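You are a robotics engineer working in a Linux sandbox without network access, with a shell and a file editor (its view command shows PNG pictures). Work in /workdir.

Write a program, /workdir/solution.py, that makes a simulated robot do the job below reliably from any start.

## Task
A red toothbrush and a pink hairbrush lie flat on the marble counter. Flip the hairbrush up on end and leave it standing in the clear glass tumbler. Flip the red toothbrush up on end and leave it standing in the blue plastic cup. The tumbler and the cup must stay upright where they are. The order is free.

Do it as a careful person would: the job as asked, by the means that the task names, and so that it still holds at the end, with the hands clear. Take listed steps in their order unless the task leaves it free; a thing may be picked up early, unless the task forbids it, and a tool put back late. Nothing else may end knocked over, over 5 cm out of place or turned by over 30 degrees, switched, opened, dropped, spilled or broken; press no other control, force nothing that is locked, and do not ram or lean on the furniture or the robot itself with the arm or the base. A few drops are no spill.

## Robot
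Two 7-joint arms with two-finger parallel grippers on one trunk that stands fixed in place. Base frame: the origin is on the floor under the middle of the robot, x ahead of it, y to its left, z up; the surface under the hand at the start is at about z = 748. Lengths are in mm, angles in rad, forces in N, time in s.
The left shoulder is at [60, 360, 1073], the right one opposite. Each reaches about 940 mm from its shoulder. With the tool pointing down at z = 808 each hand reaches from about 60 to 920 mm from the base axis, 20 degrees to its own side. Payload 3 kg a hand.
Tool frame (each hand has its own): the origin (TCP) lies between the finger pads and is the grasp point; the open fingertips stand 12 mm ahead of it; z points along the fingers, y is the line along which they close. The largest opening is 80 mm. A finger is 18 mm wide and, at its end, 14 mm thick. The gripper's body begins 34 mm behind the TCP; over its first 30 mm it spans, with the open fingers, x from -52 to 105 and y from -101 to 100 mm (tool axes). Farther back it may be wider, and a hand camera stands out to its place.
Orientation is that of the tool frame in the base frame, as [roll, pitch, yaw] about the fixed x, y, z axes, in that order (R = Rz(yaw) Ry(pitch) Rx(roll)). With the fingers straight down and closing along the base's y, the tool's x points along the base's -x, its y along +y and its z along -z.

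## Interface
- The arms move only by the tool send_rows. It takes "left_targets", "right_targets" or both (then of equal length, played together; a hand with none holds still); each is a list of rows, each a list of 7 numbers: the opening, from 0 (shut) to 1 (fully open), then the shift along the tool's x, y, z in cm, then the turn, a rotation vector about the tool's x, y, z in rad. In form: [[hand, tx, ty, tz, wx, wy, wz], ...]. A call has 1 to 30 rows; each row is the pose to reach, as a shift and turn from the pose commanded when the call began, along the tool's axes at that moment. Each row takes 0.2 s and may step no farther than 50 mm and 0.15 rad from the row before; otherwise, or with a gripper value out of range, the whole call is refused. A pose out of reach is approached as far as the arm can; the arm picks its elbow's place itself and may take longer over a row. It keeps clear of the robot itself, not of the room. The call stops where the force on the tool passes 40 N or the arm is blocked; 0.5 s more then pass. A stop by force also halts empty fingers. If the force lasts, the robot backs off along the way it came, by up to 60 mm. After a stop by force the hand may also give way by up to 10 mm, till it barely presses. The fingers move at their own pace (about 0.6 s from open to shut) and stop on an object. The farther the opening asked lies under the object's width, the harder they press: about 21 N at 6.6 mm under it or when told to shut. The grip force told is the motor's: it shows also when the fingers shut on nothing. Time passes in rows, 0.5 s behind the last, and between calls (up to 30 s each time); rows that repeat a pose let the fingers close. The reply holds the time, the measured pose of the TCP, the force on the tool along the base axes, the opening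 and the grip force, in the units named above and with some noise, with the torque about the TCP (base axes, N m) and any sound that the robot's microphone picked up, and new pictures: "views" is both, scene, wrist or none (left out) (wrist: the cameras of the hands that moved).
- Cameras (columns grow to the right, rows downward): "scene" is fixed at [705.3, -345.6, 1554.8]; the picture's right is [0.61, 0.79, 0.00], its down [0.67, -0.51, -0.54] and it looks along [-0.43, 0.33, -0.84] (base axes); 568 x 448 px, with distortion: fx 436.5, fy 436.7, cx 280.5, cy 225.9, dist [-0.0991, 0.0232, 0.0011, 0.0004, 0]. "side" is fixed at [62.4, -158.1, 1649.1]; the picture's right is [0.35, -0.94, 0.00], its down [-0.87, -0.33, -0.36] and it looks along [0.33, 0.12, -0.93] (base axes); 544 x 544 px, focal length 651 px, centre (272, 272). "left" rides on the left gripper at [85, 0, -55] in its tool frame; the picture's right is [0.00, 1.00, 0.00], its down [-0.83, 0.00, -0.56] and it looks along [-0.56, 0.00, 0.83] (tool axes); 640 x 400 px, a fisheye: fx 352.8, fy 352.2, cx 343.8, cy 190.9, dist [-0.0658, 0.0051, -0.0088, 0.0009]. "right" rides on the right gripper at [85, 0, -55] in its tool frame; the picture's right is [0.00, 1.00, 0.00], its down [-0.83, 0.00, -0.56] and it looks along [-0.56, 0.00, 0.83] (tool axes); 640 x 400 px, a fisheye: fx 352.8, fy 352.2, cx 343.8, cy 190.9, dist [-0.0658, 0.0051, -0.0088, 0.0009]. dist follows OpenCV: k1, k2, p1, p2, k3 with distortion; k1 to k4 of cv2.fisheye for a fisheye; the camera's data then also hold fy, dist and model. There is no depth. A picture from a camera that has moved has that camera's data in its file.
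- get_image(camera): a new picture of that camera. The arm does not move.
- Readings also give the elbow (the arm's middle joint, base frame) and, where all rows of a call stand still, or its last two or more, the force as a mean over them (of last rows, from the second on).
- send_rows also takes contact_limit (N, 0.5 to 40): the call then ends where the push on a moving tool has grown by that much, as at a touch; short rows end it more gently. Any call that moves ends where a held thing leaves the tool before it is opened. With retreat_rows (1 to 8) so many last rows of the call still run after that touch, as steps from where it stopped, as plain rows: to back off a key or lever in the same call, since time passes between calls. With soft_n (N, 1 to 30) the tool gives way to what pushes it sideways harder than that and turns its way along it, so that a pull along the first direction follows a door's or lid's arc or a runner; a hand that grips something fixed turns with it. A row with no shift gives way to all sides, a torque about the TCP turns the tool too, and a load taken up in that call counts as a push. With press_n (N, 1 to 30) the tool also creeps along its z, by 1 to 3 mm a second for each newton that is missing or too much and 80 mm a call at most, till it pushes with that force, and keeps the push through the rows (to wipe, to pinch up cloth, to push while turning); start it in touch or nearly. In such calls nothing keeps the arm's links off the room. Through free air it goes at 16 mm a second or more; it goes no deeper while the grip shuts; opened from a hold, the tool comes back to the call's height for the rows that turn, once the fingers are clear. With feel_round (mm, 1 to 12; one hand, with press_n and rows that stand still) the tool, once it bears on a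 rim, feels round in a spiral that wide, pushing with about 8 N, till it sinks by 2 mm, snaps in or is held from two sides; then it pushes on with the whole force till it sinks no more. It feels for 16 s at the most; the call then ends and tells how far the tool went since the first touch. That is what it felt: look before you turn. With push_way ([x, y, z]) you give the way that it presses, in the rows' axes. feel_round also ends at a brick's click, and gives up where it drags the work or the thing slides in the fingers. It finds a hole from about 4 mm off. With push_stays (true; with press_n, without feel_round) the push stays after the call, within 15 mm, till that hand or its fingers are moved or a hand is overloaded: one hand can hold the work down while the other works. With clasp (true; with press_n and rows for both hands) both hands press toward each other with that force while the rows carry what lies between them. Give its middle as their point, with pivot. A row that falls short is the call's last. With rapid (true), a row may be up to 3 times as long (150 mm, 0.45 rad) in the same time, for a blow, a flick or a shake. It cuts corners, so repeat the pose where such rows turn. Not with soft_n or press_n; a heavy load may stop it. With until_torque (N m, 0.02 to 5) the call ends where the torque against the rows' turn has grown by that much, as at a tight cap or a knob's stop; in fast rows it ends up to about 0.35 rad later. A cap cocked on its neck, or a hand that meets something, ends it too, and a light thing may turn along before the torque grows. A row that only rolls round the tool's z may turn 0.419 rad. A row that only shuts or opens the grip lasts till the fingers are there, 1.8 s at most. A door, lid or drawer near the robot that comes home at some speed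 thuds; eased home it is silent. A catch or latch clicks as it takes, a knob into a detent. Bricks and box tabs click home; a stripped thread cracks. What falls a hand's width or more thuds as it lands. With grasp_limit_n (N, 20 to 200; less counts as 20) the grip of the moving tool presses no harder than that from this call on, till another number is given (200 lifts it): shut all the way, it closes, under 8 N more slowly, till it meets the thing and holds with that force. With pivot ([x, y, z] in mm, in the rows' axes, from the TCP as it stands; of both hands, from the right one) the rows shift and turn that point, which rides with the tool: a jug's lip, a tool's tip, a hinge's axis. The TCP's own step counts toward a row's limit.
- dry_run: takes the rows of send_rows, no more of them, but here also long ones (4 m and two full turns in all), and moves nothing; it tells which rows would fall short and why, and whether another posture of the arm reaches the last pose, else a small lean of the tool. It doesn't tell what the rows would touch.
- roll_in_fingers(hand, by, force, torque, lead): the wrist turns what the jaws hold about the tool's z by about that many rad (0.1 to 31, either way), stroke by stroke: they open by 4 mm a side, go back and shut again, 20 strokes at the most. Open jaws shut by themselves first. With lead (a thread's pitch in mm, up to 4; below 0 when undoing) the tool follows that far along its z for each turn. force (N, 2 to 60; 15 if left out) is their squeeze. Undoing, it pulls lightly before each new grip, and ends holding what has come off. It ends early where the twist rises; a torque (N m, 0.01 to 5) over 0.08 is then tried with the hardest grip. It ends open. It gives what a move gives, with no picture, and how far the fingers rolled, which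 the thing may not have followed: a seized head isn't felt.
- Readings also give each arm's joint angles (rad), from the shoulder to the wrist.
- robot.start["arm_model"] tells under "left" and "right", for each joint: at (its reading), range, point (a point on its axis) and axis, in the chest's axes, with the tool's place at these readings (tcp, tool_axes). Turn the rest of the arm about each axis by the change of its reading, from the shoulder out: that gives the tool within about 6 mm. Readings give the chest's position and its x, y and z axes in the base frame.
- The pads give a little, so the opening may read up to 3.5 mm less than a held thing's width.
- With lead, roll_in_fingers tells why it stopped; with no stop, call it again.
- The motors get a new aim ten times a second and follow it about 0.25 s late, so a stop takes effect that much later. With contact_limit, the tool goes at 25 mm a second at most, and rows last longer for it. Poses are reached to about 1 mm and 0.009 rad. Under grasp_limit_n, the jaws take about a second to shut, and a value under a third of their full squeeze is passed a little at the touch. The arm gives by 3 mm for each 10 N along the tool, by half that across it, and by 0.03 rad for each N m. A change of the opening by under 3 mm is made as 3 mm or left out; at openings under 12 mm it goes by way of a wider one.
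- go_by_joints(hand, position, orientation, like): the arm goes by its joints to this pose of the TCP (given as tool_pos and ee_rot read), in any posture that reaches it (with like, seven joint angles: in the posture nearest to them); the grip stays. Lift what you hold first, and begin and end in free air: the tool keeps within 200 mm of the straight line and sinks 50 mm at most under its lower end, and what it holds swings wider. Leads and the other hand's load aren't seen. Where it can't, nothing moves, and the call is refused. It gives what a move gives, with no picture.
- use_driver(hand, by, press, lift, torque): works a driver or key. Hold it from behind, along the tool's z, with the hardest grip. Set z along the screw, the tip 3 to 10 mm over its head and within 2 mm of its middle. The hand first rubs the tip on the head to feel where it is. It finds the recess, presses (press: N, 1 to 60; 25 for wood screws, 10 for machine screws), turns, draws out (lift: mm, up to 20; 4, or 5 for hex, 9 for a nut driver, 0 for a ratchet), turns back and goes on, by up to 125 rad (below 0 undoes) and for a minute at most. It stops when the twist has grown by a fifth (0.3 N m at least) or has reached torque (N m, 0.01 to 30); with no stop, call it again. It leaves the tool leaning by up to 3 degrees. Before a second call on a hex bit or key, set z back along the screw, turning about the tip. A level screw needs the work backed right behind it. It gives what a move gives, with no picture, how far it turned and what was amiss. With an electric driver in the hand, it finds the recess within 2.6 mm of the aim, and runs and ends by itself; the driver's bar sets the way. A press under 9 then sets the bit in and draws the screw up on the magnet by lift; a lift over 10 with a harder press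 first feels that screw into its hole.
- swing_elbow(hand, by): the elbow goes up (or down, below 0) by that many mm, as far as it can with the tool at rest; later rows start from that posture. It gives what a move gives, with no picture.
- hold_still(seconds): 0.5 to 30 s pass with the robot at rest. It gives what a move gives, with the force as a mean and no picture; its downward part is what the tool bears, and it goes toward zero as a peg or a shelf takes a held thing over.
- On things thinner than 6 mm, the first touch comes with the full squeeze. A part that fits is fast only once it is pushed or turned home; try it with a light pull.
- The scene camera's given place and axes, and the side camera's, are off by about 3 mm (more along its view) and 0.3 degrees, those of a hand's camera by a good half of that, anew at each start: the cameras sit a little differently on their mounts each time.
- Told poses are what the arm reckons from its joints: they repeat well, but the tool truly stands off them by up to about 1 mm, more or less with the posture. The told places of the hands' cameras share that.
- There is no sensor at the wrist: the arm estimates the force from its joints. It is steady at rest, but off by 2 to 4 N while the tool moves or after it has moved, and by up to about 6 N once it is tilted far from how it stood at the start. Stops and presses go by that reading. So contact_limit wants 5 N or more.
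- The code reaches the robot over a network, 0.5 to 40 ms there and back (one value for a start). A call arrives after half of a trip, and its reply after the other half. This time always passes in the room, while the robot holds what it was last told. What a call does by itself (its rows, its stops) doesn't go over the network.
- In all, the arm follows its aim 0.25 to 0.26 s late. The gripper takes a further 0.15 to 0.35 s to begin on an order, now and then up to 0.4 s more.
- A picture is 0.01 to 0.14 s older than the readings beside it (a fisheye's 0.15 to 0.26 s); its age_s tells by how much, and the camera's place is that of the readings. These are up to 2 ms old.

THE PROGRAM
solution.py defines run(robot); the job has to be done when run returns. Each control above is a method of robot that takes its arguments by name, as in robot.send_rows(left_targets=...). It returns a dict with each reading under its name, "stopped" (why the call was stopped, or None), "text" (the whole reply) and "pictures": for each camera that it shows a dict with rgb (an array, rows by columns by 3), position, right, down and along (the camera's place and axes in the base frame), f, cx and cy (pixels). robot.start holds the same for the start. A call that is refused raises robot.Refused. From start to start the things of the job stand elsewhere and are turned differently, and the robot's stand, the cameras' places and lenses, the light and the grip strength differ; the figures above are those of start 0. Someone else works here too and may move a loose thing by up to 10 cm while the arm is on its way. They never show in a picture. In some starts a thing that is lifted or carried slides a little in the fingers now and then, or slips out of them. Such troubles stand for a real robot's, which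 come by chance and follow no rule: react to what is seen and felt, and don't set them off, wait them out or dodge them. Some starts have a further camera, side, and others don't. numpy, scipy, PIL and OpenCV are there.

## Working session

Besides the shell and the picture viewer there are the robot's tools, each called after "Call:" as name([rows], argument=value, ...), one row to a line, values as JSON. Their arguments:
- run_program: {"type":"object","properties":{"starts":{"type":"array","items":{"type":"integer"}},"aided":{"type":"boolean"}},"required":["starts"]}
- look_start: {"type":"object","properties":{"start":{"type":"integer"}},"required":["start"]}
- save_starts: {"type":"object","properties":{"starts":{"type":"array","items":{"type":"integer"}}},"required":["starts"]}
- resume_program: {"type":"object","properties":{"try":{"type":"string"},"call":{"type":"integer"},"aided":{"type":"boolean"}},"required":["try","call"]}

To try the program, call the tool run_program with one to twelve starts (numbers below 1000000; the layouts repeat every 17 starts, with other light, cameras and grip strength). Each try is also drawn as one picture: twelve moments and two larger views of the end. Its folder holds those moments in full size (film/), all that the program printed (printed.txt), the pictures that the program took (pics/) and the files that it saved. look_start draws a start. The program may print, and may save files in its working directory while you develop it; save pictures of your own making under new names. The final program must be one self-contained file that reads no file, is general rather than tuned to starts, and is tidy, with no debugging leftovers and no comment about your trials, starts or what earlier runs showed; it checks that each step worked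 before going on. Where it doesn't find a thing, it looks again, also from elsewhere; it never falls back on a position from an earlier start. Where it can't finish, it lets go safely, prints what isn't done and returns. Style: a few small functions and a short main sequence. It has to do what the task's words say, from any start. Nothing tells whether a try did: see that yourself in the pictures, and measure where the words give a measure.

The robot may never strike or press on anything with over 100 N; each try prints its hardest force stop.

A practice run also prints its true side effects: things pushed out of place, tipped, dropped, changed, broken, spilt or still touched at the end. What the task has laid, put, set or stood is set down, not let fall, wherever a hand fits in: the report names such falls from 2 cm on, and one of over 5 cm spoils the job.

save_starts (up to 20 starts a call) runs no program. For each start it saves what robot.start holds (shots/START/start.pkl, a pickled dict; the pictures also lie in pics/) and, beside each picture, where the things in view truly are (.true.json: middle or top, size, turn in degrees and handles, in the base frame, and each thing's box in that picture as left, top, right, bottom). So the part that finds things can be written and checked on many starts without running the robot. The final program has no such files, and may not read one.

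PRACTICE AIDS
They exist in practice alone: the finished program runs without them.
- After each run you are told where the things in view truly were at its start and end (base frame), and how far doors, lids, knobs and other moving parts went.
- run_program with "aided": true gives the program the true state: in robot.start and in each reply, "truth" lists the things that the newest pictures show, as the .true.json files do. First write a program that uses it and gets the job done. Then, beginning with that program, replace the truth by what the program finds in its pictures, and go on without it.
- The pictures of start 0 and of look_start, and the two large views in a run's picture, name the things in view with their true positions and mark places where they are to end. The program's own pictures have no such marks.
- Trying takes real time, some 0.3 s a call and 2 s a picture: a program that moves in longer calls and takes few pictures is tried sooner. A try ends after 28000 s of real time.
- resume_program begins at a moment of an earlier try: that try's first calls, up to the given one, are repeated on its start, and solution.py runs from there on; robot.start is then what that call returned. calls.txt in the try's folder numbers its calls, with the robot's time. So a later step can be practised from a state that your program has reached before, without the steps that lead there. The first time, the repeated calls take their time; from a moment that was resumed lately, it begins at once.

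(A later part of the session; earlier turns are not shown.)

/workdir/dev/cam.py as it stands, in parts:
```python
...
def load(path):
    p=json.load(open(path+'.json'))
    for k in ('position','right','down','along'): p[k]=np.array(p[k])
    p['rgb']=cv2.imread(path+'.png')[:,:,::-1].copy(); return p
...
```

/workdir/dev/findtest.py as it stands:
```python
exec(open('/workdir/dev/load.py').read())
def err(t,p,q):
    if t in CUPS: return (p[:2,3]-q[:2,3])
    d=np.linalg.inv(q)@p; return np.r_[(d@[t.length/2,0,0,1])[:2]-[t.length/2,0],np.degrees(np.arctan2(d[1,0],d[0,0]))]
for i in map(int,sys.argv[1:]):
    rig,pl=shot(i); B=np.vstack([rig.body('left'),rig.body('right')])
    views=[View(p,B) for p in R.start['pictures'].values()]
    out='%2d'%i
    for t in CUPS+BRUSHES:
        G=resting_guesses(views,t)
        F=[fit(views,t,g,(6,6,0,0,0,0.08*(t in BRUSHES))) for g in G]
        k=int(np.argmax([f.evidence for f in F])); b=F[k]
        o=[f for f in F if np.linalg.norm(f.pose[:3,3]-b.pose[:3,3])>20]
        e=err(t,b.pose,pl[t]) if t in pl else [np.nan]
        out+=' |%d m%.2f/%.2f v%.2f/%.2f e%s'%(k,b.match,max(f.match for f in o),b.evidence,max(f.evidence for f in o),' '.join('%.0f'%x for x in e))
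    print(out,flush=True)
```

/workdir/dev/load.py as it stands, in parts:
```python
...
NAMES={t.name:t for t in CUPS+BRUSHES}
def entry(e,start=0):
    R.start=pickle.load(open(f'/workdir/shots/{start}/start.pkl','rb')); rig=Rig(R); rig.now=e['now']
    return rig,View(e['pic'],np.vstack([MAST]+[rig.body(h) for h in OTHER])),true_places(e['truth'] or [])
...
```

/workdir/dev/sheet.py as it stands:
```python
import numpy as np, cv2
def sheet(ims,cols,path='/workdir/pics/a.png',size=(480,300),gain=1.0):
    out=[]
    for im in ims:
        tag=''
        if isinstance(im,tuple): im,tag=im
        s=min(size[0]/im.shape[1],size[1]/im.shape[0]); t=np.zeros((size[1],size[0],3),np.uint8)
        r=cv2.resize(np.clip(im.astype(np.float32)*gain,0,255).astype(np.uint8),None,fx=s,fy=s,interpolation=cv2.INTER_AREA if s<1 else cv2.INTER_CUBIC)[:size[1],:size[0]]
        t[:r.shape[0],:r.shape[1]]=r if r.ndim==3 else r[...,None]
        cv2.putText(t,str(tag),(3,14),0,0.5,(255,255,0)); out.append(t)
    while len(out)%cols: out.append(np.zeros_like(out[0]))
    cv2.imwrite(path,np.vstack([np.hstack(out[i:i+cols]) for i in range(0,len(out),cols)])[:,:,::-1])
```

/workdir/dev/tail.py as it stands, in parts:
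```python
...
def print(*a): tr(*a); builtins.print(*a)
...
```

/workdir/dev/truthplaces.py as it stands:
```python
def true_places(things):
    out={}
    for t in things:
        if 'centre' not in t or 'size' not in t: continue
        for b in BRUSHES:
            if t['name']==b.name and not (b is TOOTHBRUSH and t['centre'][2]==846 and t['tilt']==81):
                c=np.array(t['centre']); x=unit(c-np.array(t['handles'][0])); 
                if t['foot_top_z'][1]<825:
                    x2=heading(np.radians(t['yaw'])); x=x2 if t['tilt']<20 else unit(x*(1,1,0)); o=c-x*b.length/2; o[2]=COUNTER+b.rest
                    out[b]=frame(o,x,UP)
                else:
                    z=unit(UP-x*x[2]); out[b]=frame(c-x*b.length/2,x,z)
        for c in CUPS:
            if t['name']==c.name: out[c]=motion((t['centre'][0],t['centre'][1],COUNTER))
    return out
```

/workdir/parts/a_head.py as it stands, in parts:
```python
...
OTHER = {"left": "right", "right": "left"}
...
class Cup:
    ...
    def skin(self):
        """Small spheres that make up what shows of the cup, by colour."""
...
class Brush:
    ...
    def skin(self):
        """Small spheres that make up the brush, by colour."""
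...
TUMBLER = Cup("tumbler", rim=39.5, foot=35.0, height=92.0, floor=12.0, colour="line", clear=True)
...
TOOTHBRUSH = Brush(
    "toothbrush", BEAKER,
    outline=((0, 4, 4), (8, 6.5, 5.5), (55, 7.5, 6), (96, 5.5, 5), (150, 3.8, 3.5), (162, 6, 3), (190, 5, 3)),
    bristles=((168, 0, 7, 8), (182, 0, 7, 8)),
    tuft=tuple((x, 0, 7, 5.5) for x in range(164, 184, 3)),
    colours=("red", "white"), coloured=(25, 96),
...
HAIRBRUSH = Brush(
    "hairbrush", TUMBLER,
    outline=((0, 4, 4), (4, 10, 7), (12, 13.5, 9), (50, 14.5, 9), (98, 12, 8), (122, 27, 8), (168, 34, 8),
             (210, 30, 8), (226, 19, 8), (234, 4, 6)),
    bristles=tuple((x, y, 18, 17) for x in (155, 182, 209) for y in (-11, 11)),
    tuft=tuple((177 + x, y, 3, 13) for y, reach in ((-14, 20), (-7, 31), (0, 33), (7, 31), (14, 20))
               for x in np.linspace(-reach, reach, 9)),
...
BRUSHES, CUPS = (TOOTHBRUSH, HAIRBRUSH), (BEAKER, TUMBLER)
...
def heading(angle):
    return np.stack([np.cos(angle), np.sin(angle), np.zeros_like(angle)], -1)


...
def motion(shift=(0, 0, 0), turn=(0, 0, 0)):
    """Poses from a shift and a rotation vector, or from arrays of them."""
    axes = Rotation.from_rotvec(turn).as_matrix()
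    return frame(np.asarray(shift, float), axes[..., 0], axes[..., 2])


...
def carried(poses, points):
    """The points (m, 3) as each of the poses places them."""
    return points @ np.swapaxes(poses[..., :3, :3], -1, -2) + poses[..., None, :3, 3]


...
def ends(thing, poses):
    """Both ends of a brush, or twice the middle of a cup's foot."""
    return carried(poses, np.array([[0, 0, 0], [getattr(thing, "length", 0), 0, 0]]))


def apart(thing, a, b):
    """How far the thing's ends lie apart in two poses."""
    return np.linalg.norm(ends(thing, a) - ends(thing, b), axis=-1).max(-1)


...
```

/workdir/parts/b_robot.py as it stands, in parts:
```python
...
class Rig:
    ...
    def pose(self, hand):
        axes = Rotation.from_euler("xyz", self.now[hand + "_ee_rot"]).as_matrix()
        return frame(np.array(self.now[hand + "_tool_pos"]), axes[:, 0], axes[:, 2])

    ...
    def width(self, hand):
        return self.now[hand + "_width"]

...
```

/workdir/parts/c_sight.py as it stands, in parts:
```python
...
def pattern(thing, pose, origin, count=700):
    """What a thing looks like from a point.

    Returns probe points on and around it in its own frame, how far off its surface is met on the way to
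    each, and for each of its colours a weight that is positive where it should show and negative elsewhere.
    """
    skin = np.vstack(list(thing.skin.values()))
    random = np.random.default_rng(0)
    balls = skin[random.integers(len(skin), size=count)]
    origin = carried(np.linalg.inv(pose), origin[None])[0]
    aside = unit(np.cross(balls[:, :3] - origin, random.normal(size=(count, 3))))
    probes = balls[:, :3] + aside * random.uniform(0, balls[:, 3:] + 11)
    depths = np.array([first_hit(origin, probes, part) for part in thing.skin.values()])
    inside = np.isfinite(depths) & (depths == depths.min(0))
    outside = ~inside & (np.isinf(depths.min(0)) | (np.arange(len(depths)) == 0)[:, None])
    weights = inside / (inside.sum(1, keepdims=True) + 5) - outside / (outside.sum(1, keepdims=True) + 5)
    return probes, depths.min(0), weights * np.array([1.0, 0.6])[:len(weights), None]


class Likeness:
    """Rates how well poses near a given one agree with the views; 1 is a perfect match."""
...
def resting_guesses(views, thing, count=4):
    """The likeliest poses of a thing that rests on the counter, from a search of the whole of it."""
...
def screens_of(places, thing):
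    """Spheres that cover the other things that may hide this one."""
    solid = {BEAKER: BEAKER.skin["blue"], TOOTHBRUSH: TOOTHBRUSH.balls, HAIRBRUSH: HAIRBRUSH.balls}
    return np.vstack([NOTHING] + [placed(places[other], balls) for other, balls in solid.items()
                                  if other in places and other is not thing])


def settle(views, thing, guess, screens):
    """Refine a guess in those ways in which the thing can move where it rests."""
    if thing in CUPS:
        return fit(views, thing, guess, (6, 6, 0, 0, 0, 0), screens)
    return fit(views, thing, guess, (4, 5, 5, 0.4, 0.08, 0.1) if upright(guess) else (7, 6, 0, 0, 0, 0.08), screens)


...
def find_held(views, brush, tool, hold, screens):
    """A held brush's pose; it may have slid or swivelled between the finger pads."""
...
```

View /workdir/pics/a.png

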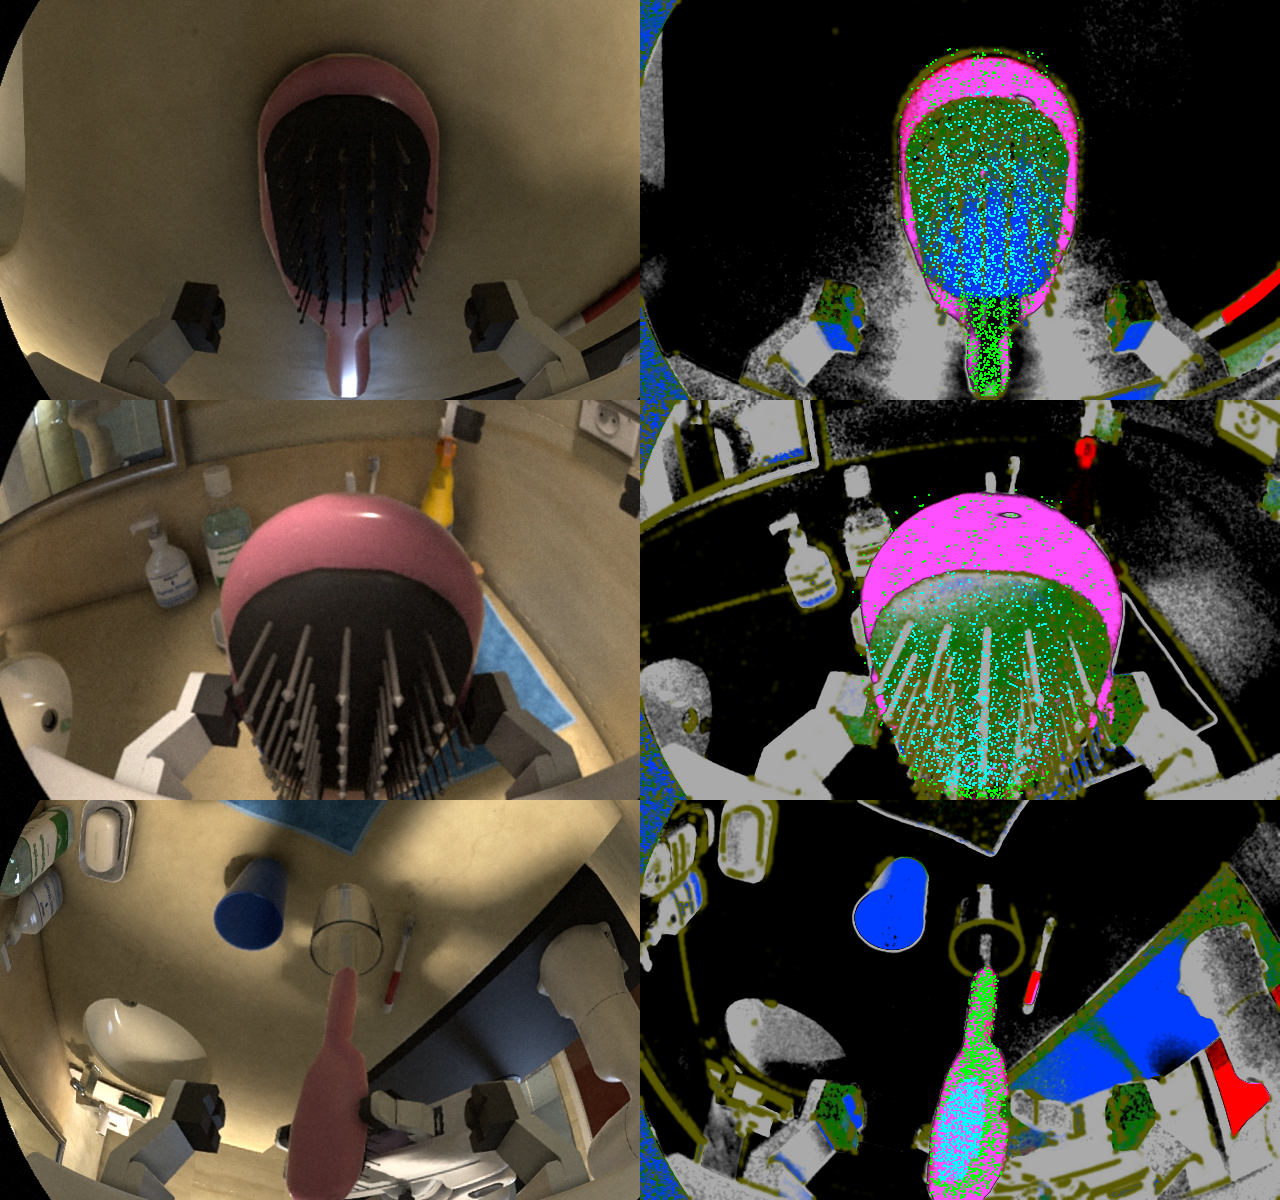

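```bash
cd /workdir && export OMP_NUM_THREADS=1 OPENBLAS_NUM_THREADS=1 && cat > dev/replay.py <<'E'
exec(open('/workdir/dev/load.py').read())
from itertools import groupby
def err(t,p,pl): return '' if t not in pl else ((p[:2,3]-pl[t][:2,3]) if t in CUPS else (ends(t,p)-ends(t,pl[t])).ravel()).round()
def groups(run):
    st=int(run.split('start')[1])%17; L=pickle.load(open(f'/workdir/runs/{run}/log.pkl','rb'))
    for (tag,_),grp in groupby(enumerate(L),key=lambda e:(e[1]['tag'],e[1]['now']['clock'])):
        grp=list(grp); E=[entry(e,st) for _,e in grp]
        yield tag,grp,[e[1] for e in E],E[0][0],{k:v for e in E for k,v in e[2].items()},{NAMES.get(k,k):v for k,v in grp[0][1]['places'].items()}
if __name__=='__main__':
  for run in sys.argv[2:]:
    out=[]
    for tag,grp,views,rig,pl,places in groups(run):
        if tag not in sys.argv[1]: continue
        if tag=='pick':
            h=grp[0][1]['cam']; b=TOOTHBRUSH if rig.width(h)<50 else HAIRBRUSH
            if b.name[0].upper() not in sys.argv[1]: continue
            s=settle(views,b,places[b],screens_of(places,b)); out.append('p%d %.2f %s'%(grp[0][0],s.match,np.abs(err(b,s.pose,pl)).max() if b in pl else ''))
        if tag=='insert' and 'hold' in grp[-1][1]:
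            e=grp[-1][1]; h=min(OTHER,key=rig.width); b=TOOTHBRUSH if rig.width(h)<30 else HAIRBRUSH; tool=rig.pose(h); places[b]=tool@e['hold']
            if b.name[0].upper() not in sys.argv[1]: continue
            hd=find_held(views,b,tool,e['hold'],screens_of(places,b))
            out.append('i%d %.2f %s'%(grp[0][0],hd.match,err(b,hd.pose,pl)[:3] if b in pl else ''))
    print(run,' | '.join(out),flush=True)
E
RUNS="013_start0 013_start3 013_start8 013_start16 012_start13"
python dev/replay.py pick,insert,H $RUNS
python - <<'E'
import re
s=open('/workdir/parts/a_head.py').read()
s=s.replace('''tuft=tuple((177 + x, y, 3, 13) for y, reach in ((-14, 20), (-7, 31), (0, 33), (7, 31), (14, 20))''','''tuft=tuple((177 + x, y, 8, 12) for y, reach in ((-15, 20), (-8, 31), (0, 33), (8, 31), (15, 20))''')
open('/workdir/parts/a_head.py','w').write(s)
E
echo; python dev/replay.py pick,insert,H $RUNS
python - <<'E'
s=open('/workdir/parts/c_sight.py').read()
s=s.replace('''    balls = skin[random.integers(len(skin), size=count)]
    origin = carried(np.linalg.inv(pose), origin[None])[0]
''','''    origin = carried(np.linalg.inv(pose), origin[None])[0]
    nearness = 1 / ((skin[:, :3] - origin) ** 2).sum(1)
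    balls = random.choice(skin, count, p=nearness / nearness.sum())
''')
open('/workdir/parts/c_sight.py','w').write(s)
E
echo; python dev/replay.py pick,insert,H $RUNS
```

```text
013_start0 p4 0.84 3.0 | p5 0.52 2.0 | p16 0.80 3.0 | p17 0.45 2.0 | p28 0.84 5.0 | p29 0.53 5.0 | i30 0.23 [-4.  1.  2.] | p40 0.87 2.0 | p41 0.67 0.0 | i42 0.58 [-1.  5.  0.] | i46 0.63 [-0.  8.  1.]
013_start3 p20 0.91 6.0 | p21 0.94 3.0 | p28 0.89 2.0 | p29 0.81 4.0 | i30 0.45 [1. 5. 1.] | i34 0.41 [2. 6. 2.]
013_start8 p20 0.93 2.0 | p21 0.89 1.0 | i22 0.49 [ 2. -3.  4.] | i26 0.52 [7. 5. 2.]
013_start16 p29 0.93 2.0 | p30 0.89 0.0 | p37 0.92 2.0 | p38 0.89 2.0 | i39 0.62 [-12.   1.  -1.] | i43 0.63 [-9.  2. -1.]
012_start13 p48 0.85 4.0 | p49 0.87 1.0 | p56 0.85 3.0 | p57 0.87 2.0 | p64 0.85 2.0 | p65 0.87 2.0 | p72 0.85 3.0 | p73 0.88 1.0 | p80 0.85 1.0 | p81 0.86 2.0 | p88 0.85 3.0 | p89 0.88 2.0 | p96 0.86 2.0 | p97 0.88 2.0 | p104 0.85 1.0 | p105 0.87 2.0 | p112 0.85 3.0 | p113 0.87 2.0 | p120 0.85 1.0 | p121 0.87 2.0 | p128 0.85 4.0 | p129 0.87 1.0

013_start0 p4 0.85 1.0 | p5 0.52 1.0 | p16 0.82 3.0 | p17 0.45 2.0 | p28 0.84 4.0 | p29 0.53 5.0 | i30 0.63 [ 6. -7.  4.] | p40 0.88 2.0 | p41 0.69 0.0 | i42 0.60 [-1.  5. -0.] | i46 0.64 [3. 3. 0.]
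013_start3 p20 0.91 6.0 | p21 0.94 3.0 | p28 0.92 2.0 | p29 0.84 3.0 | i30 0.76 [ 2.  6. -0.] | i34 0.75 [2. 5. 0.]
013_start8 p20 0.93 2.0 | p21 0.91 3.0 | i22 0.74 [1. 0. 2.] | i26 0.73 [5. 5. 4.]
013_start16 p29 0.92 1.0 | p30 0.89 2.0 | p37 0.92 2.0 | p38 0.89 3.0 | i39 0.68 [-11.  -0.  -0.] | i43 0.69 [-9.  2.  1.]
012_start13 p48 0.87 1.0 | p49 0.88 3.0 | p56 0.87 1.0 | p57 0.87 2.0 | p64 0.86 1.0 | p65 0.87 2.0 | p72 0.86 3.0 | p73 0.88 3.0 | p80 0.87 1.0 | p81 0.87 2.0 | p88 0.87 1.0 | p89 0.88 3.0 | p96 0.87 2.0 | p97 0.88 3.0 | p104 0.87 1.0 | p105 0.88 3.0 | p112 0.87 1.0 | p113 0.88 3.0 | p120 0.87 1.0 | p121 0.87 3.0 | p128 0.87 2.0 | p129 0.87 3.0

013_start0 p4 0.85 3.0 | p5 0.58 4.0 | p16 0.81 3.0 | p17 0.54 2.0 | p28 0.85 5.0 | p29 0.57 9.0 | i30 0.66 [ 0. -3.  2.] | p40 0.86 2.0 | p41 0.71 4.0 | i42 0.65 [1. 2. 1.] | i46 0.68 [2. 4. 1.]
013_start3 p20 0.91 2.0 | p21 0.91 2.0 | p28 0.87 3.0 | p29 0.84 4.0 | i30 0.75 [ 2.  6. -1.] | i34 0.74 [ 1.  7. -0.]
013_start8 p20 0.91 1.0 | p21 0.87 2.0 | i22 0.77 [3. 4. 2.] | i26 0.70 [5. 2. 1.]
013_start16 p29 0.90 1.0 | p30 0.84 3.0 | p37 0.90 2.0 | p38 0.86 1.0 | i39 0.71 [-14.   2.  -1.] | i43 0.69 [-11.  -1.   0.]
012_start13 p48 0.84 2.0 | p49 0.84 2.0 | p56 0.84 2.0 | p57 0.83 2.0 | p64 0.84 1.0 | p65 0.83 2.0 | p72 0.84 1.0 | p73 0.83 2.0 | p80 0.84 2.0 | p81 0.82 2.0 | p88 0.84 2.0 | p89 0.84 2.0 | p96 0.84 2.0 | p97 0.83 2.0 | p104 0.84 1.0 | p105 0.83 2.0 | p112 0.85 2.0 | p113 0.83 2.0 | p120 0.84 2.0 | p121 0.84 2.0 | p128 0.84 3.0 | p129 0.83 2.0
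```

```bash
cd /workdir && python - <<'E'
s=open('/workdir/parts/c_sight.py').read()
s=s.replace('''    origin = carried(np.linalg.inv(pose), origin[None])[0]
    nearness = 1 / ((skin[:, :3] - origin) ** 2).sum(1)
    balls = random.choice(skin, count, p=nearness / nearness.sum())
''','''    balls = random.choice(skin, count)
    origin = carried(np.linalg.inv(pose), origin[None])[0]
''')
open('/workdir/parts/c_sight.py','w').write(s)
E
grep -v '  survey' runs/012_start13/trace.txt | cut -c1-170 | head -60; grep -v '  survey' runs/013_start16/trace.txt | cut -c1-170 | head -60
```

```text
   4.4 SURVEY missing [] cpu 5.2
   4.4 PLAN toothbrush right stand cost 8.3 d 142 tilt 20 side 1 toward -18 cpu 1.1
  14.4  watcher at [148. 251. 295.] cpu 0.1
  21.6    pick tooth OK n2 m0.89 s1.0 e0.64 [ 393. -230.  753.] [ 0.58 -0.82  0.  ] d6 err [2. 1. 0. 2. 1. 0.]
  23.2    pick tooth OK n2 m0.77 s0.9 e0.58 [ 395. -228.  753.] [ 0.56 -0.83  0.  ] d3 err [4. 3. 0. 1. 1. 0.]
  26.9  pick None w 7.0
  28.6    stopped go_by_joints stopped (right hand): the held thing left the tool; the commanded pose is now the measured one
  28.6    posture off [ 0.18  0.26 -0.57 -0.02  0.53  0.06 -0.58]
  29.8 Setback: the right arm was stopped: stopped (right hand): the held thing left the tool; the commanded pose is now the measured one.
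  34.7    let_go tooth OK n2 m0.82 s1.0 e0.43 [ 419. -234.  753.] [ 0.58 -0.81  0.  ] d29 err [ 4. -1.  0.  3. -2.  0.]
  45.4 SURVEY missing [] cpu 0.9
  45.4 PLAN toothbrush right stand cost 8.3 d 142 tilt 20 side 1 toward -18 cpu 1.1
  51.3  watcher at [149. 252. 295.] cpu 0.1
  58.5    pick tooth OK n2 m0.89 s1.0 e0.65 [ 417. -232.  753.] [ 0.59 -0.81  0.  ] d6 err [2. 1. 0. 2. 1. 0.]
  60.1    pick tooth OK n2 m0.78 s0.9 e0.58 [ 419. -229.  753.] [ 0.57 -0.82  0.  ] d5 err [4. 5. 0. 0. 2. 0.]
  63.8  pick None w 6.6
  65.5    stopped go_by_joints stopped (right hand): the held thing left the tool; the commanded pose is now the measured one
  65.5    posture off [ 0.02  0.06 -0.12  0.    0.12 -0.01 -0.13]
  67.2 Setback: the right arm was stopped: stopped (right hand): the held thing left the tool; the commanded pose is now the measured one.
  72.2    let_go tooth OK n9 m0.79 s1.0 e0.45 [ 441. -163.  753.] [ 0.74 -0.67  0.  ] d110 err [ 4.  1.  0.  2. -1.  0.]
  83.7 SURVEY missing [] cpu 0.9
  83.7 PLAN toothbrush right stand cost 8.8 d 142 tilt 20 side 1 toward -36 cpu 1.6
  90.0  watcher at [148. 251. 296.] cpu 0.1
  96.7    pick tooth OK n2 m0.75 s1.0 e0.51 [ 444. -159.  753.] [ 0.73 -0.68  0.  ] d8 err [ 7.  5.  0.  2. -0.  0.]
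  98.3    pick tooth OK n9 m0.53 s0.9 e0.30 [ 443. -156.  753.] [ 0.73 -0.68  0.  ] d3 err [6. 8. 0. 1. 3. 0.]
 102.8  pick None w 7.3
 104.5    stopped go_by_joints stopped (right hand): the held thing left the tool; the commanded pose is now the measured one
 104.5    posture off [ 0.08  0.04 -0.2   0.02  0.16 -0.12 -0.17]
 106.2 Setback: the right arm was stopped: stopped (right hand): the held thing left the tool; the commanded pose is now the measured one.
 111.1    let_go tooth OK n2 m0.83 s1.0 e0.54 [ 398. -126.  753.] [ 0.85 -0.52  0.  ] d64 err [ 5.  1.  0.  4. -0.  0.]
 121.3 SURVEY missing [] cpu 0.8
 121.3 PLAN toothbrush right stand cost 8.8 d 142 tilt 20 side 1 toward -36 cpu 2.1
 128.0  watcher at [148. 251. 295.] cpu 0.1
 134.9    pick tooth OK n9 m0.59 s1.0 e0.34 [ 398. -120.  753.] [ 0.83 -0.55  0.  ] d8 err [ 5.  7.  0.  1. -0.  0.]
 137.4    pick tooth NO n9 m0.33 s1.0 e0.09 [ 399. -119.  753.] [ 0.85 -0.53  0.  ] d6 err [6. 8. 0. 4. 5. 0.]
 137.4 Setback: the toothbrush no longer lies where it did.
 143.1    let_go tooth OK n2 m0.72 s1.0 e0.57 [ 396. -124.  753.] [ 0.85 -0.52  0.  ] d4 err [4. 3. 0. 3. 2. 0.]
 153.9 SURVEY missing [] cpu 0.9
 153.9 PLAN toothbrush right stand cost 8.8 d 142 tilt 20 side 1 toward -36 cpu 2.2
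 160.6  watcher at [148. 251. 295.] cpu 0.1
 167.6    pick tooth OK n9 m0.59 s1.0 e0.34 [ 399. -120.  753.] [ 0.83 -0.55  0.  ] d9 err [ 6.  7.  0.  2. -0.  0.]
 170.1    pick tooth OK n9 m0.36 s0.9 e0.12 [ 397. -119.  753.] [ 0.85 -0.53  0.  ] d6 err [4. 8. 0. 3. 6. 0.]
 174.9  pick None w 7.0
 181.1    insert plast OK n1 m0.94 s1.0 e0.27 [408. -45. 748.]  d3 err [-0.  2.]
 181.1    held m0.81 s0.9 e0.62 butt [  3.6  -1.8 -13.7] deg [-0.1 -4.4  1. ] err [ -5.   3.   0.  13. -10.   1.]
 186.2    insert plast OK n1 m0.93 s1.0 e0.25 [407. -45. 748.]  d1 err [-1.  2.]
 186.2    held m0.79 s0.9 e0.62 butt [ 3.9 -4.3 -9.1] deg [-2.  -4.4  1.3] err [-7. -4.  2. 12. -4.  1.]
 190.4  insert True w 6.3
 195.1    let_go tooth OK n1 m0.72 s1.0 e0.50 [399. -30. 752.] [ 0.31 -0.3   0.9 ] d11 err [ 1.  2.  2. 10. -4. -3.]
 203.4 SURVEY missing [] cpu 2.3
 203.4 PLAN hairbrush left stand cost 7.2 d 168 tilt -0 side 1 toward 36 cpu 1.1
 210.9  watcher at [ 148. -250.  287.] cpu 0.1
 217.3    pick hairb OK n2 m0.81 s1.0 e0.59 [404. 287. 757.] [0.83 0.56 0.  ] d5 err [ 2. -2.  0.  1. -0.  0.]
 218.7    pick hairb OK n9 m0.59 s0.6 e0.30 [693. 497. 757.] [-0.79 -0.62  0.  ] d358 err [291. 208.   0. -87. -67.   0.]
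 218.7 Setback: the hairbrush no longer lies where it did.
 224.2    let_go hairb OK n9 m0.77 s1.0 e0.57 [404. 286. 757.] [0.83 0.56 0.  ] d358 err [ 2. -2.  0.  1. -1.  0.]
 234.9 SURVEY missing [] cpu 2.5
 234.9 PLAN hairbrush left stand cost 7.2 d 168 tilt -0 side 1 toward 36 cpu 1.2
 242.9  watcher at [ 149. -251.  288.] cpu 0.1
 249.3    pick hairb OK n2 m0.81 s1.0 e0.59 [404. 288. 757.] [0.82 0.57 0.  ] d6 err [ 2. -1.  0.  1.  1.  0.]
  13.9 SURVEY missing [] cpu 5.5
  13.9 PLAN toothbrush right stand cost 12.1 d 128 tilt 0 side -1 toward 126 cpu 0.4
  19.4  watcher at [143. 256. 317.] cpu 0.3
  23.6    aim m0.86 s0.7 d2 err [-1. -1.  0. -1. -1.  0.]
  25.2    aim m0.89 s0.7 d2 err [-3.  0.  0. -2.  1.  0.]
  29.8  pick None w 8.2
  33.6    stopped go_by_joints stopped (right hand): the held thing left the tool; the commanded pose is now the measured one
  33.6    posture off [ 0.11 -0.32 -0.33  0.39 -0.21 -0.32  0.92]
  34.6 Setback: the right arm was stopped: stopped (right hand): the held thing left the tool; the commanded pose is now the measured one.
  39.5    let_go tooth OK n9 m0.82 s1.0 e0.53 [ 417. -282.  753.] [1.   0.07 0.  ] d227 err [ 2. -0.  0.  2. -0.  0.]
  49.7 SURVEY missing [] cpu 1.2
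  49.7 PLAN toothbrush right stand cost 9.5 d 142 tilt 20 side 1 toward -36 cpu 1.8
  57.2  watcher at [150. 249. 317.] cpu 0.2
  65.4    aim m0.89 s0.9 d4 err [2. 1. 0. 2. 2. 0.]
  67.0    aim m0.74 s1.0 d2 err [4. 0. 0. 4. 0. 0.]
  71.6  pick None w 8.2
  78.2    insert plast OK n1 m0.90 s1.0 e0.38 [624.  -2. 748.]  d2 err [-1. -2.]
  78.2    held m0.72 s1.0 e0.88 butt [ 0.7 -0.2 -3. ] deg [ 0.8 -0.7  0.3] err [-2.  2.  5. 11. -8.  4.]
  83.6    insert plast OK n1 m0.87 s0.9 e0.33 [623.  -1. 748.]  d1 err [-2. -1.]
  83.6    held m0.64 s0.9 e0.68 butt [ 1.4  0.8 -1.6] deg [ 0.5 -0.9 -0.1] err [-0.  2.  6. 11. -8.  5.]
  87.9  insert True w 8.2
  93.5    let_go tooth OK n1 m0.74 s1.0 e0.55 [609.  12. 758.] [ 0.38 -0.27  0.88] d14 err [-1.  2.  8. 11. -8.  0.]
 102.6 SURVEY missing [] cpu 1.1
 102.6 PLAN hairbrush left stand cost 7.4 d 168 tilt -0 side 1 toward 36 cpu 1.6
 109.5  watcher at [ 151. -248.  309.] cpu 0.3
 114.5    aim m0.93 s1.0 d1 err [ 1. -2.  0. -0. -2.  0.]
 115.9    aim m0.89 s1.0 d2 err [ 0.  0.  0. -0.  0.  0.]
 121.3  pick None w 67.3
 121.3    stopped send_rows stopped in row 6 (left hand): the held thing left the tool; the commanded pose is now the measured one
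 123.1 Setback: the hairbrush slipped out of the fingers.
 128.3    let_go hairb OK n2 m0.85 s1.0 e0.54 [529. 164. 757.] [-0.01  1.    0.  ] d51 err [-4. -1.  0. -2. -1.  0.]
 135.8 SURVEY missing [] cpu 1.1
 135.8 PLAN hairbrush left stand cost 7.4 d 168 tilt -0 side 1 toward 36 cpu 1.6
 142.4  watcher at [ 150. -249.  309.] cpu 0.2
 147.4    aim m0.92 s1.0 d1 err [-2. -1.  0. -0. -1.  0.]
 149.0    aim m0.89 s1.0 d2 err [-2. -0.  0.  1. -0.  0.]
 154.5  pick None w 67.3
 160.5    insert tumbl OK n1 m0.48 s1.0 e0.12 [438.  -8. 748.]  d4 err [-2.  2.]
 160.5    held m0.62 s1.0 e0.64 butt [ 0.9 -0.5 -8.6] deg [-1.1 -3.   0.1] err [-12.   1.  -1.  23.  16.  -1.]
 166.3    insert tumbl OK n1 m0.47 s0.9 e0.10 [437.  -8. 748.]  d5 err [-3.  2.]
 166.3    held m0.63 s1.0 e0.70 butt [-1.2 -0.3 -1.8] deg [-0.4 -0.6  0.2] err [-9.  2. -1. 22. 16. -4.]
 171.4  insert True w 67.3
 176.2    let_go hairb OK n1 m0.80 s1.0 e0.84 [418. -28. 764.] [0.44 0.33 0.83] d22 err [ -6.  -4.   5.  15.  15. -11.]
 182.3 SURVEY missing [] cpu 0.9
 182.3 Done: the toothbrush stands in the plastic cup.
 182.3 Done: the hairbrush stands in the tumbler.
```

```bash
cd /workdir && export OMP_NUM_THREADS=1 OPENBLAS_NUM_THREADS=1 && cat > dev/t.py <<'E'
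__name__='x'
exec(open('/workdir/dev/replay.py').read())
rng=np.random.default_rng(1)
for run in sys.argv[1:]:
    n=0
    for tag,grp,views,rig,pl,places in groups(run):
        if tag not in('insert','survey') or len(views)<3: continue
        if tag=='insert' and min(rig.width(h) for h in OTHER)<30: continue
        n+=1
        if n>6: break
        t=TUMBLER; sc=screens_of(places,t)
        if tag=='insert': 
            h=min(OTHER,key=rig.width); e=grp[-1][1]
            if 'hold' in e: places[HAIRBRUSH]=rig.pose(h)@e['hold']; sc=screens_of(places,t)
        s=settle(views,t,pl[t],sc)
        per=[Likeness([v],t,s.pose,sc) for v in views]
        F=[settle(views,t,g,sc) for g in resting_guesses(views,t)]; F=[f for f in F if apart(t,f.pose,pl[t])>15]
        off=[]
        for d in (15,20,30,45,70):
            g=motion(d*heading(np.array(rng.uniform(0,7))))@pl[t]; o=settle(views,t,g,sc); off.append('%.2f/%.0f'%(o.match,apart(t,o.pose,g)))
        print(run,tag[:3],'m%.2f e%.2f'%(s.match,s.evidence),err(t,s.pose,pl),'views',' '.join('%.2f'%l(s.pose[None])[0] for l in per),'false %.2f'%max(f.match for f in F),'off',*off,flush=True)
E
python dev/t.py 013_start0 013_start3 & python dev/t.py 013_start8 013_start16 012_start13; wait
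```

```text
013_start8 sur m0.49 e0.08 [ 0. -2.] views 0.56 0.00 0.03 0.00 false 0.12 off 0.50/14 0.04/7 0.04/10 0.01/7 0.07/4
013_start8 sur m0.54 e0.09 [ 0. -2.] views 0.61 0.00 0.02 0.00 false 0.13 off 0.54/16 0.04/8 0.03/8 0.02/6 0.08/4
013_start8 ins m0.60 e0.14 [ 1. -1.] views 0.00 0.62 -0.06 0.31 false 0.19 off 0.60/13 0.60/20 0.03/10 0.06/10 0.01/5
013_start8 ins m0.61 e0.13 [ 1. -1.] views 0.00 0.61 0.00 0.22 false 0.19 off 0.61/16 0.08/12 0.06/14 0.05/8 0.07/4
013_start8 sur m0.52 e0.07 [ 0. -2.] views 0.60 0.00 0.03 0.00 false 0.14 off 0.52/13 0.03/7 0.01/4 0.01/7 0.07/5Traceback (most recent call last):
  File "/workdir/dev/t.py", line 15, in <module>
    s=settle(views,t,pl[t],sc)
                     ~~^^^
KeyError: Cup(name='tumbler', rim=39.5, foot=35.0, height=92.0, floor=12.0, colour='line', clear=True)
Traceback (most recent call last):
  File "/workdir/dev/t.py", line 15, in <module>
    s=settle(views,t,pl[t],sc)
                     ~~^^^
KeyError: Cup(name='tumbler', rim=39.5, foot=35.0, height=92.0, floor=12.0, colour='line', clear=True)
```

```bash
cd /workdir && export OMP_NUM_THREADS=1 OPENBLAS_NUM_THREADS=1 && sed -i "s/        t=TUMBLER; sc=screens_of(places,t)/        t=TUMBLER; sc=screens_of(places,t); pl={**places,**pl}\n        if t not in pl: continue/" dev/t.py; python dev/t.py 013_start0 013_start3 & python dev/t.py 013_start16 012_start13; wait; python dev/findtest.py $(seq 0 2 33) | cut -d'|' -f1,3 & python dev/findtest.py $(seq 1 2 33) | cut -d'|' -f1,3; wait
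```

```text
013_start0 ins m0.22 e-0.01 [-0.  1.] views 0.19 0.00 0.26 0.00 false 0.14 off 0.22/15 0.22/19 0.06/6 0.03/1 0.14/9
013_start16 sur m0.38 e0.07 [ 1. -0.] views 0.40 0.39 0.16 0.52 false 0.27 off 0.38/16 0.02/11 0.03/7 0.01/2 0.07/11
013_start0 sur m0.36 e0.07 [1. 0.] views 0.10 0.55 0.39 0.18 false 0.14 off 0.36/16 0.03/8 0.04/8 0.03/6 0.06/6
013_start16 sur m0.36 e0.06 [ 0. -0.] views 0.39 0.36 0.18 0.50 false 0.27 off 0.36/15 0.36/19 0.04/9 0.05/16 0.05/5
013_start0 ins m0.21 e-0.02 [1. 2.] views 0.30 0.18 0.11 0.00 false 0.14 off 0.20/16 0.06/8 -0.01/7 0.06/10 0.13/10
013_start16 sur m0.36 e0.06 [-0.  0.] views 0.37 0.35 0.18 0.53 false 0.18 off 0.36/15 0.36/20 -0.00/6 0.01/7 0.06/9
013_start0 sur m0.37 e0.08 [0. 1.] views 0.11 0.54 0.35 0.28 false 0.16 off 0.37/15 0.01/5 0.04/9 0.03/4 0.05/5
013_start16 ins m0.48 e0.12 [-2.  2.] views 0.00 0.58 -0.04 0.52 false 0.16 off 0.48/13 0.02/1 0.06/12 0.04/15 0.03/6
013_start0 ins m0.51 e0.11 [1. 1.] views 0.00 0.64 0.10 0.00 false 0.12 off 0.50/15 0.01/5 0.06/4 0.02/17 0.12/8
013_start16 ins m0.47 e0.10 [-3.  3.] views 0.00 0.58 -0.06 0.45 false 0.19 off 0.47/18 0.02/13 0.05/3 0.06/11 0.05/7
013_start3 sur m0.39 e0.09 [0. 0.] views 0.50 0.22 0.47 0.32 false 0.20 off 0.39/15 0.39/20 0.00/7 0.02/2 0.05/7
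012_start13 sur m0.42 e0.09 [0. 0.] views 0.54 0.38 0.23 0.38 false 0.14 off 0.42/15 0.42/20 0.03/10 0.02/3 0.06/10
013_start3 sur m0.38 e0.08 [-0. -0.] views 0.49 0.19 0.46 0.31 false 0.19 off 0.38/15 0.02/5 -0.01/5 0.00/5 0.03/5
012_start13 sur m0.42 e0.09 [0. 0.] views 0.53 0.38 0.22 0.38 false 0.14 off 0.42/15 0.02/8 -0.01/1 0.01/10 0.02/5
013_start3 ins m0.44 e0.12 [-1. -1.] views 0.00 0.50 0.42 0.19 false 0.24 off 0.44/16 0.03/10 0.04/6 0.03/7 0.06/10
013_start3 ins m0.39 e0.07 [-1. -1.] views 0.00 0.46 0.26 0.23 false 0.25 off 0.39/13 0.02/8 0.05/7 0.02/5 0.07/4
012_start13 sur m0.42 e0.09 [-0. -0.] views 0.54 0.38 0.24 0.38 false 0.15 off 0.42/15 0.01/11 0.02/5 0.01/1 0.06/8
013_start3 sur m0.42 e0.08 [0. 1.] views 0.48 0.27 0.48 0.25 false 0.18 off 0.42/15 0.41/20 -0.00/11 0.03/4 0.03/4
012_start13 sur m0.41 e0.09 [-0. -0.] views 0.54 0.36 0.25 0.37 false 0.14 off 0.41/15 0.41/20 -0.00/7 0.01/8 0.04/5
012_start13 sur m0.43 e0.10 [-0.  0.] views 0.55 0.41 0.24 0.39 false 0.13 off 0.43/15 0.43/20 0.02/13 0.01/3 0.04/8
 1 |0 m0.55/0.15 v0.21/-0.04 e2 1 
 3 |0 m0.47/0.17 v0.05/-0.02 e2 2 
 5 |0 m0.35/0.20 v0.01/-0.03 e1 -1 
 7 |0 m0.47/0.24 v0.20/-0.00 e-3 -1 
 9 |0 m0.47/0.18 v0.18/-0.02 e0 -0 
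11 |0 m0.45/0.14 v0.04/-0.01 e2 0 
13 |0 m0.54/0.37 v0.22/0.01 e1 -1 
15 |0 m0.49/0.19 v0.17/-0.01 e0 1 
17 |0 m0.53/0.21 v0.29/-0.01 e1 -1 
19 |0 m0.56/0.19 v0.16/-0.02 e-1 -0 
21 |0 m0.25/0.25 v0.00/-0.00 enan 
23 |0 m0.35/0.23 v0.01/-0.00 e-1 3 
25 |0 m0.56/0.26 v0.19/0.00 e-0 0 
27 |0 m0.48/0.13 v0.09/-0.02 e2 -3 
29 |0 m0.41/0.32 v0.12/0.00 e0 -0 
31 |0 m0.48/0.11 v0.16/-0.03 e1 1 
33 |0 m0.48/0.17 v0.07/-0.02 e0 -3 
 0 |0 m0.39/0.17 v0.16/-0.01 e-0 1 
 2 |0 m0.56/0.24 v0.22/-0.00 e1 -1 
 4 |0 m0.40/0.13 v0.02/-0.02 e1 -1 
 6 |0 m0.33/0.13 v0.01/-0.01 e-1 1 
 8 |0 m0.42/0.19 v0.08/-0.02 e3 -2 
10 |0 m0.50/0.14 v0.08/-0.02 e2 1 
12 |0 m0.42/0.39 v0.19/0.01 e2 1 
14 |0 m0.38/0.14 v0.10/-0.02 e0 1 
16 |0 m0.48/0.17 v0.12/-0.01 e0 -3 
18 |0 m0.53/0.15 v0.22/-0.03 e-1 1 
20 |0 m0.49/0.12 v0.06/-0.05 e2 2 
22 |0 m0.23/0.20 v-0.00/-0.02 e-1 -4 
24 |0 m0.64/0.23 v0.33/-0.01 e-0 -2 
26 |0 m0.65/0.17 v0.21/-0.03 e-0 3 
28 |0 m0.48/0.19 v0.04/-0.01 enan 
30 |0 m0.54/0.11 v0.26/-0.03 e-2 -1 
32 |0 m0.56/0.14 v0.16/-0.01 e-0 -1 
```

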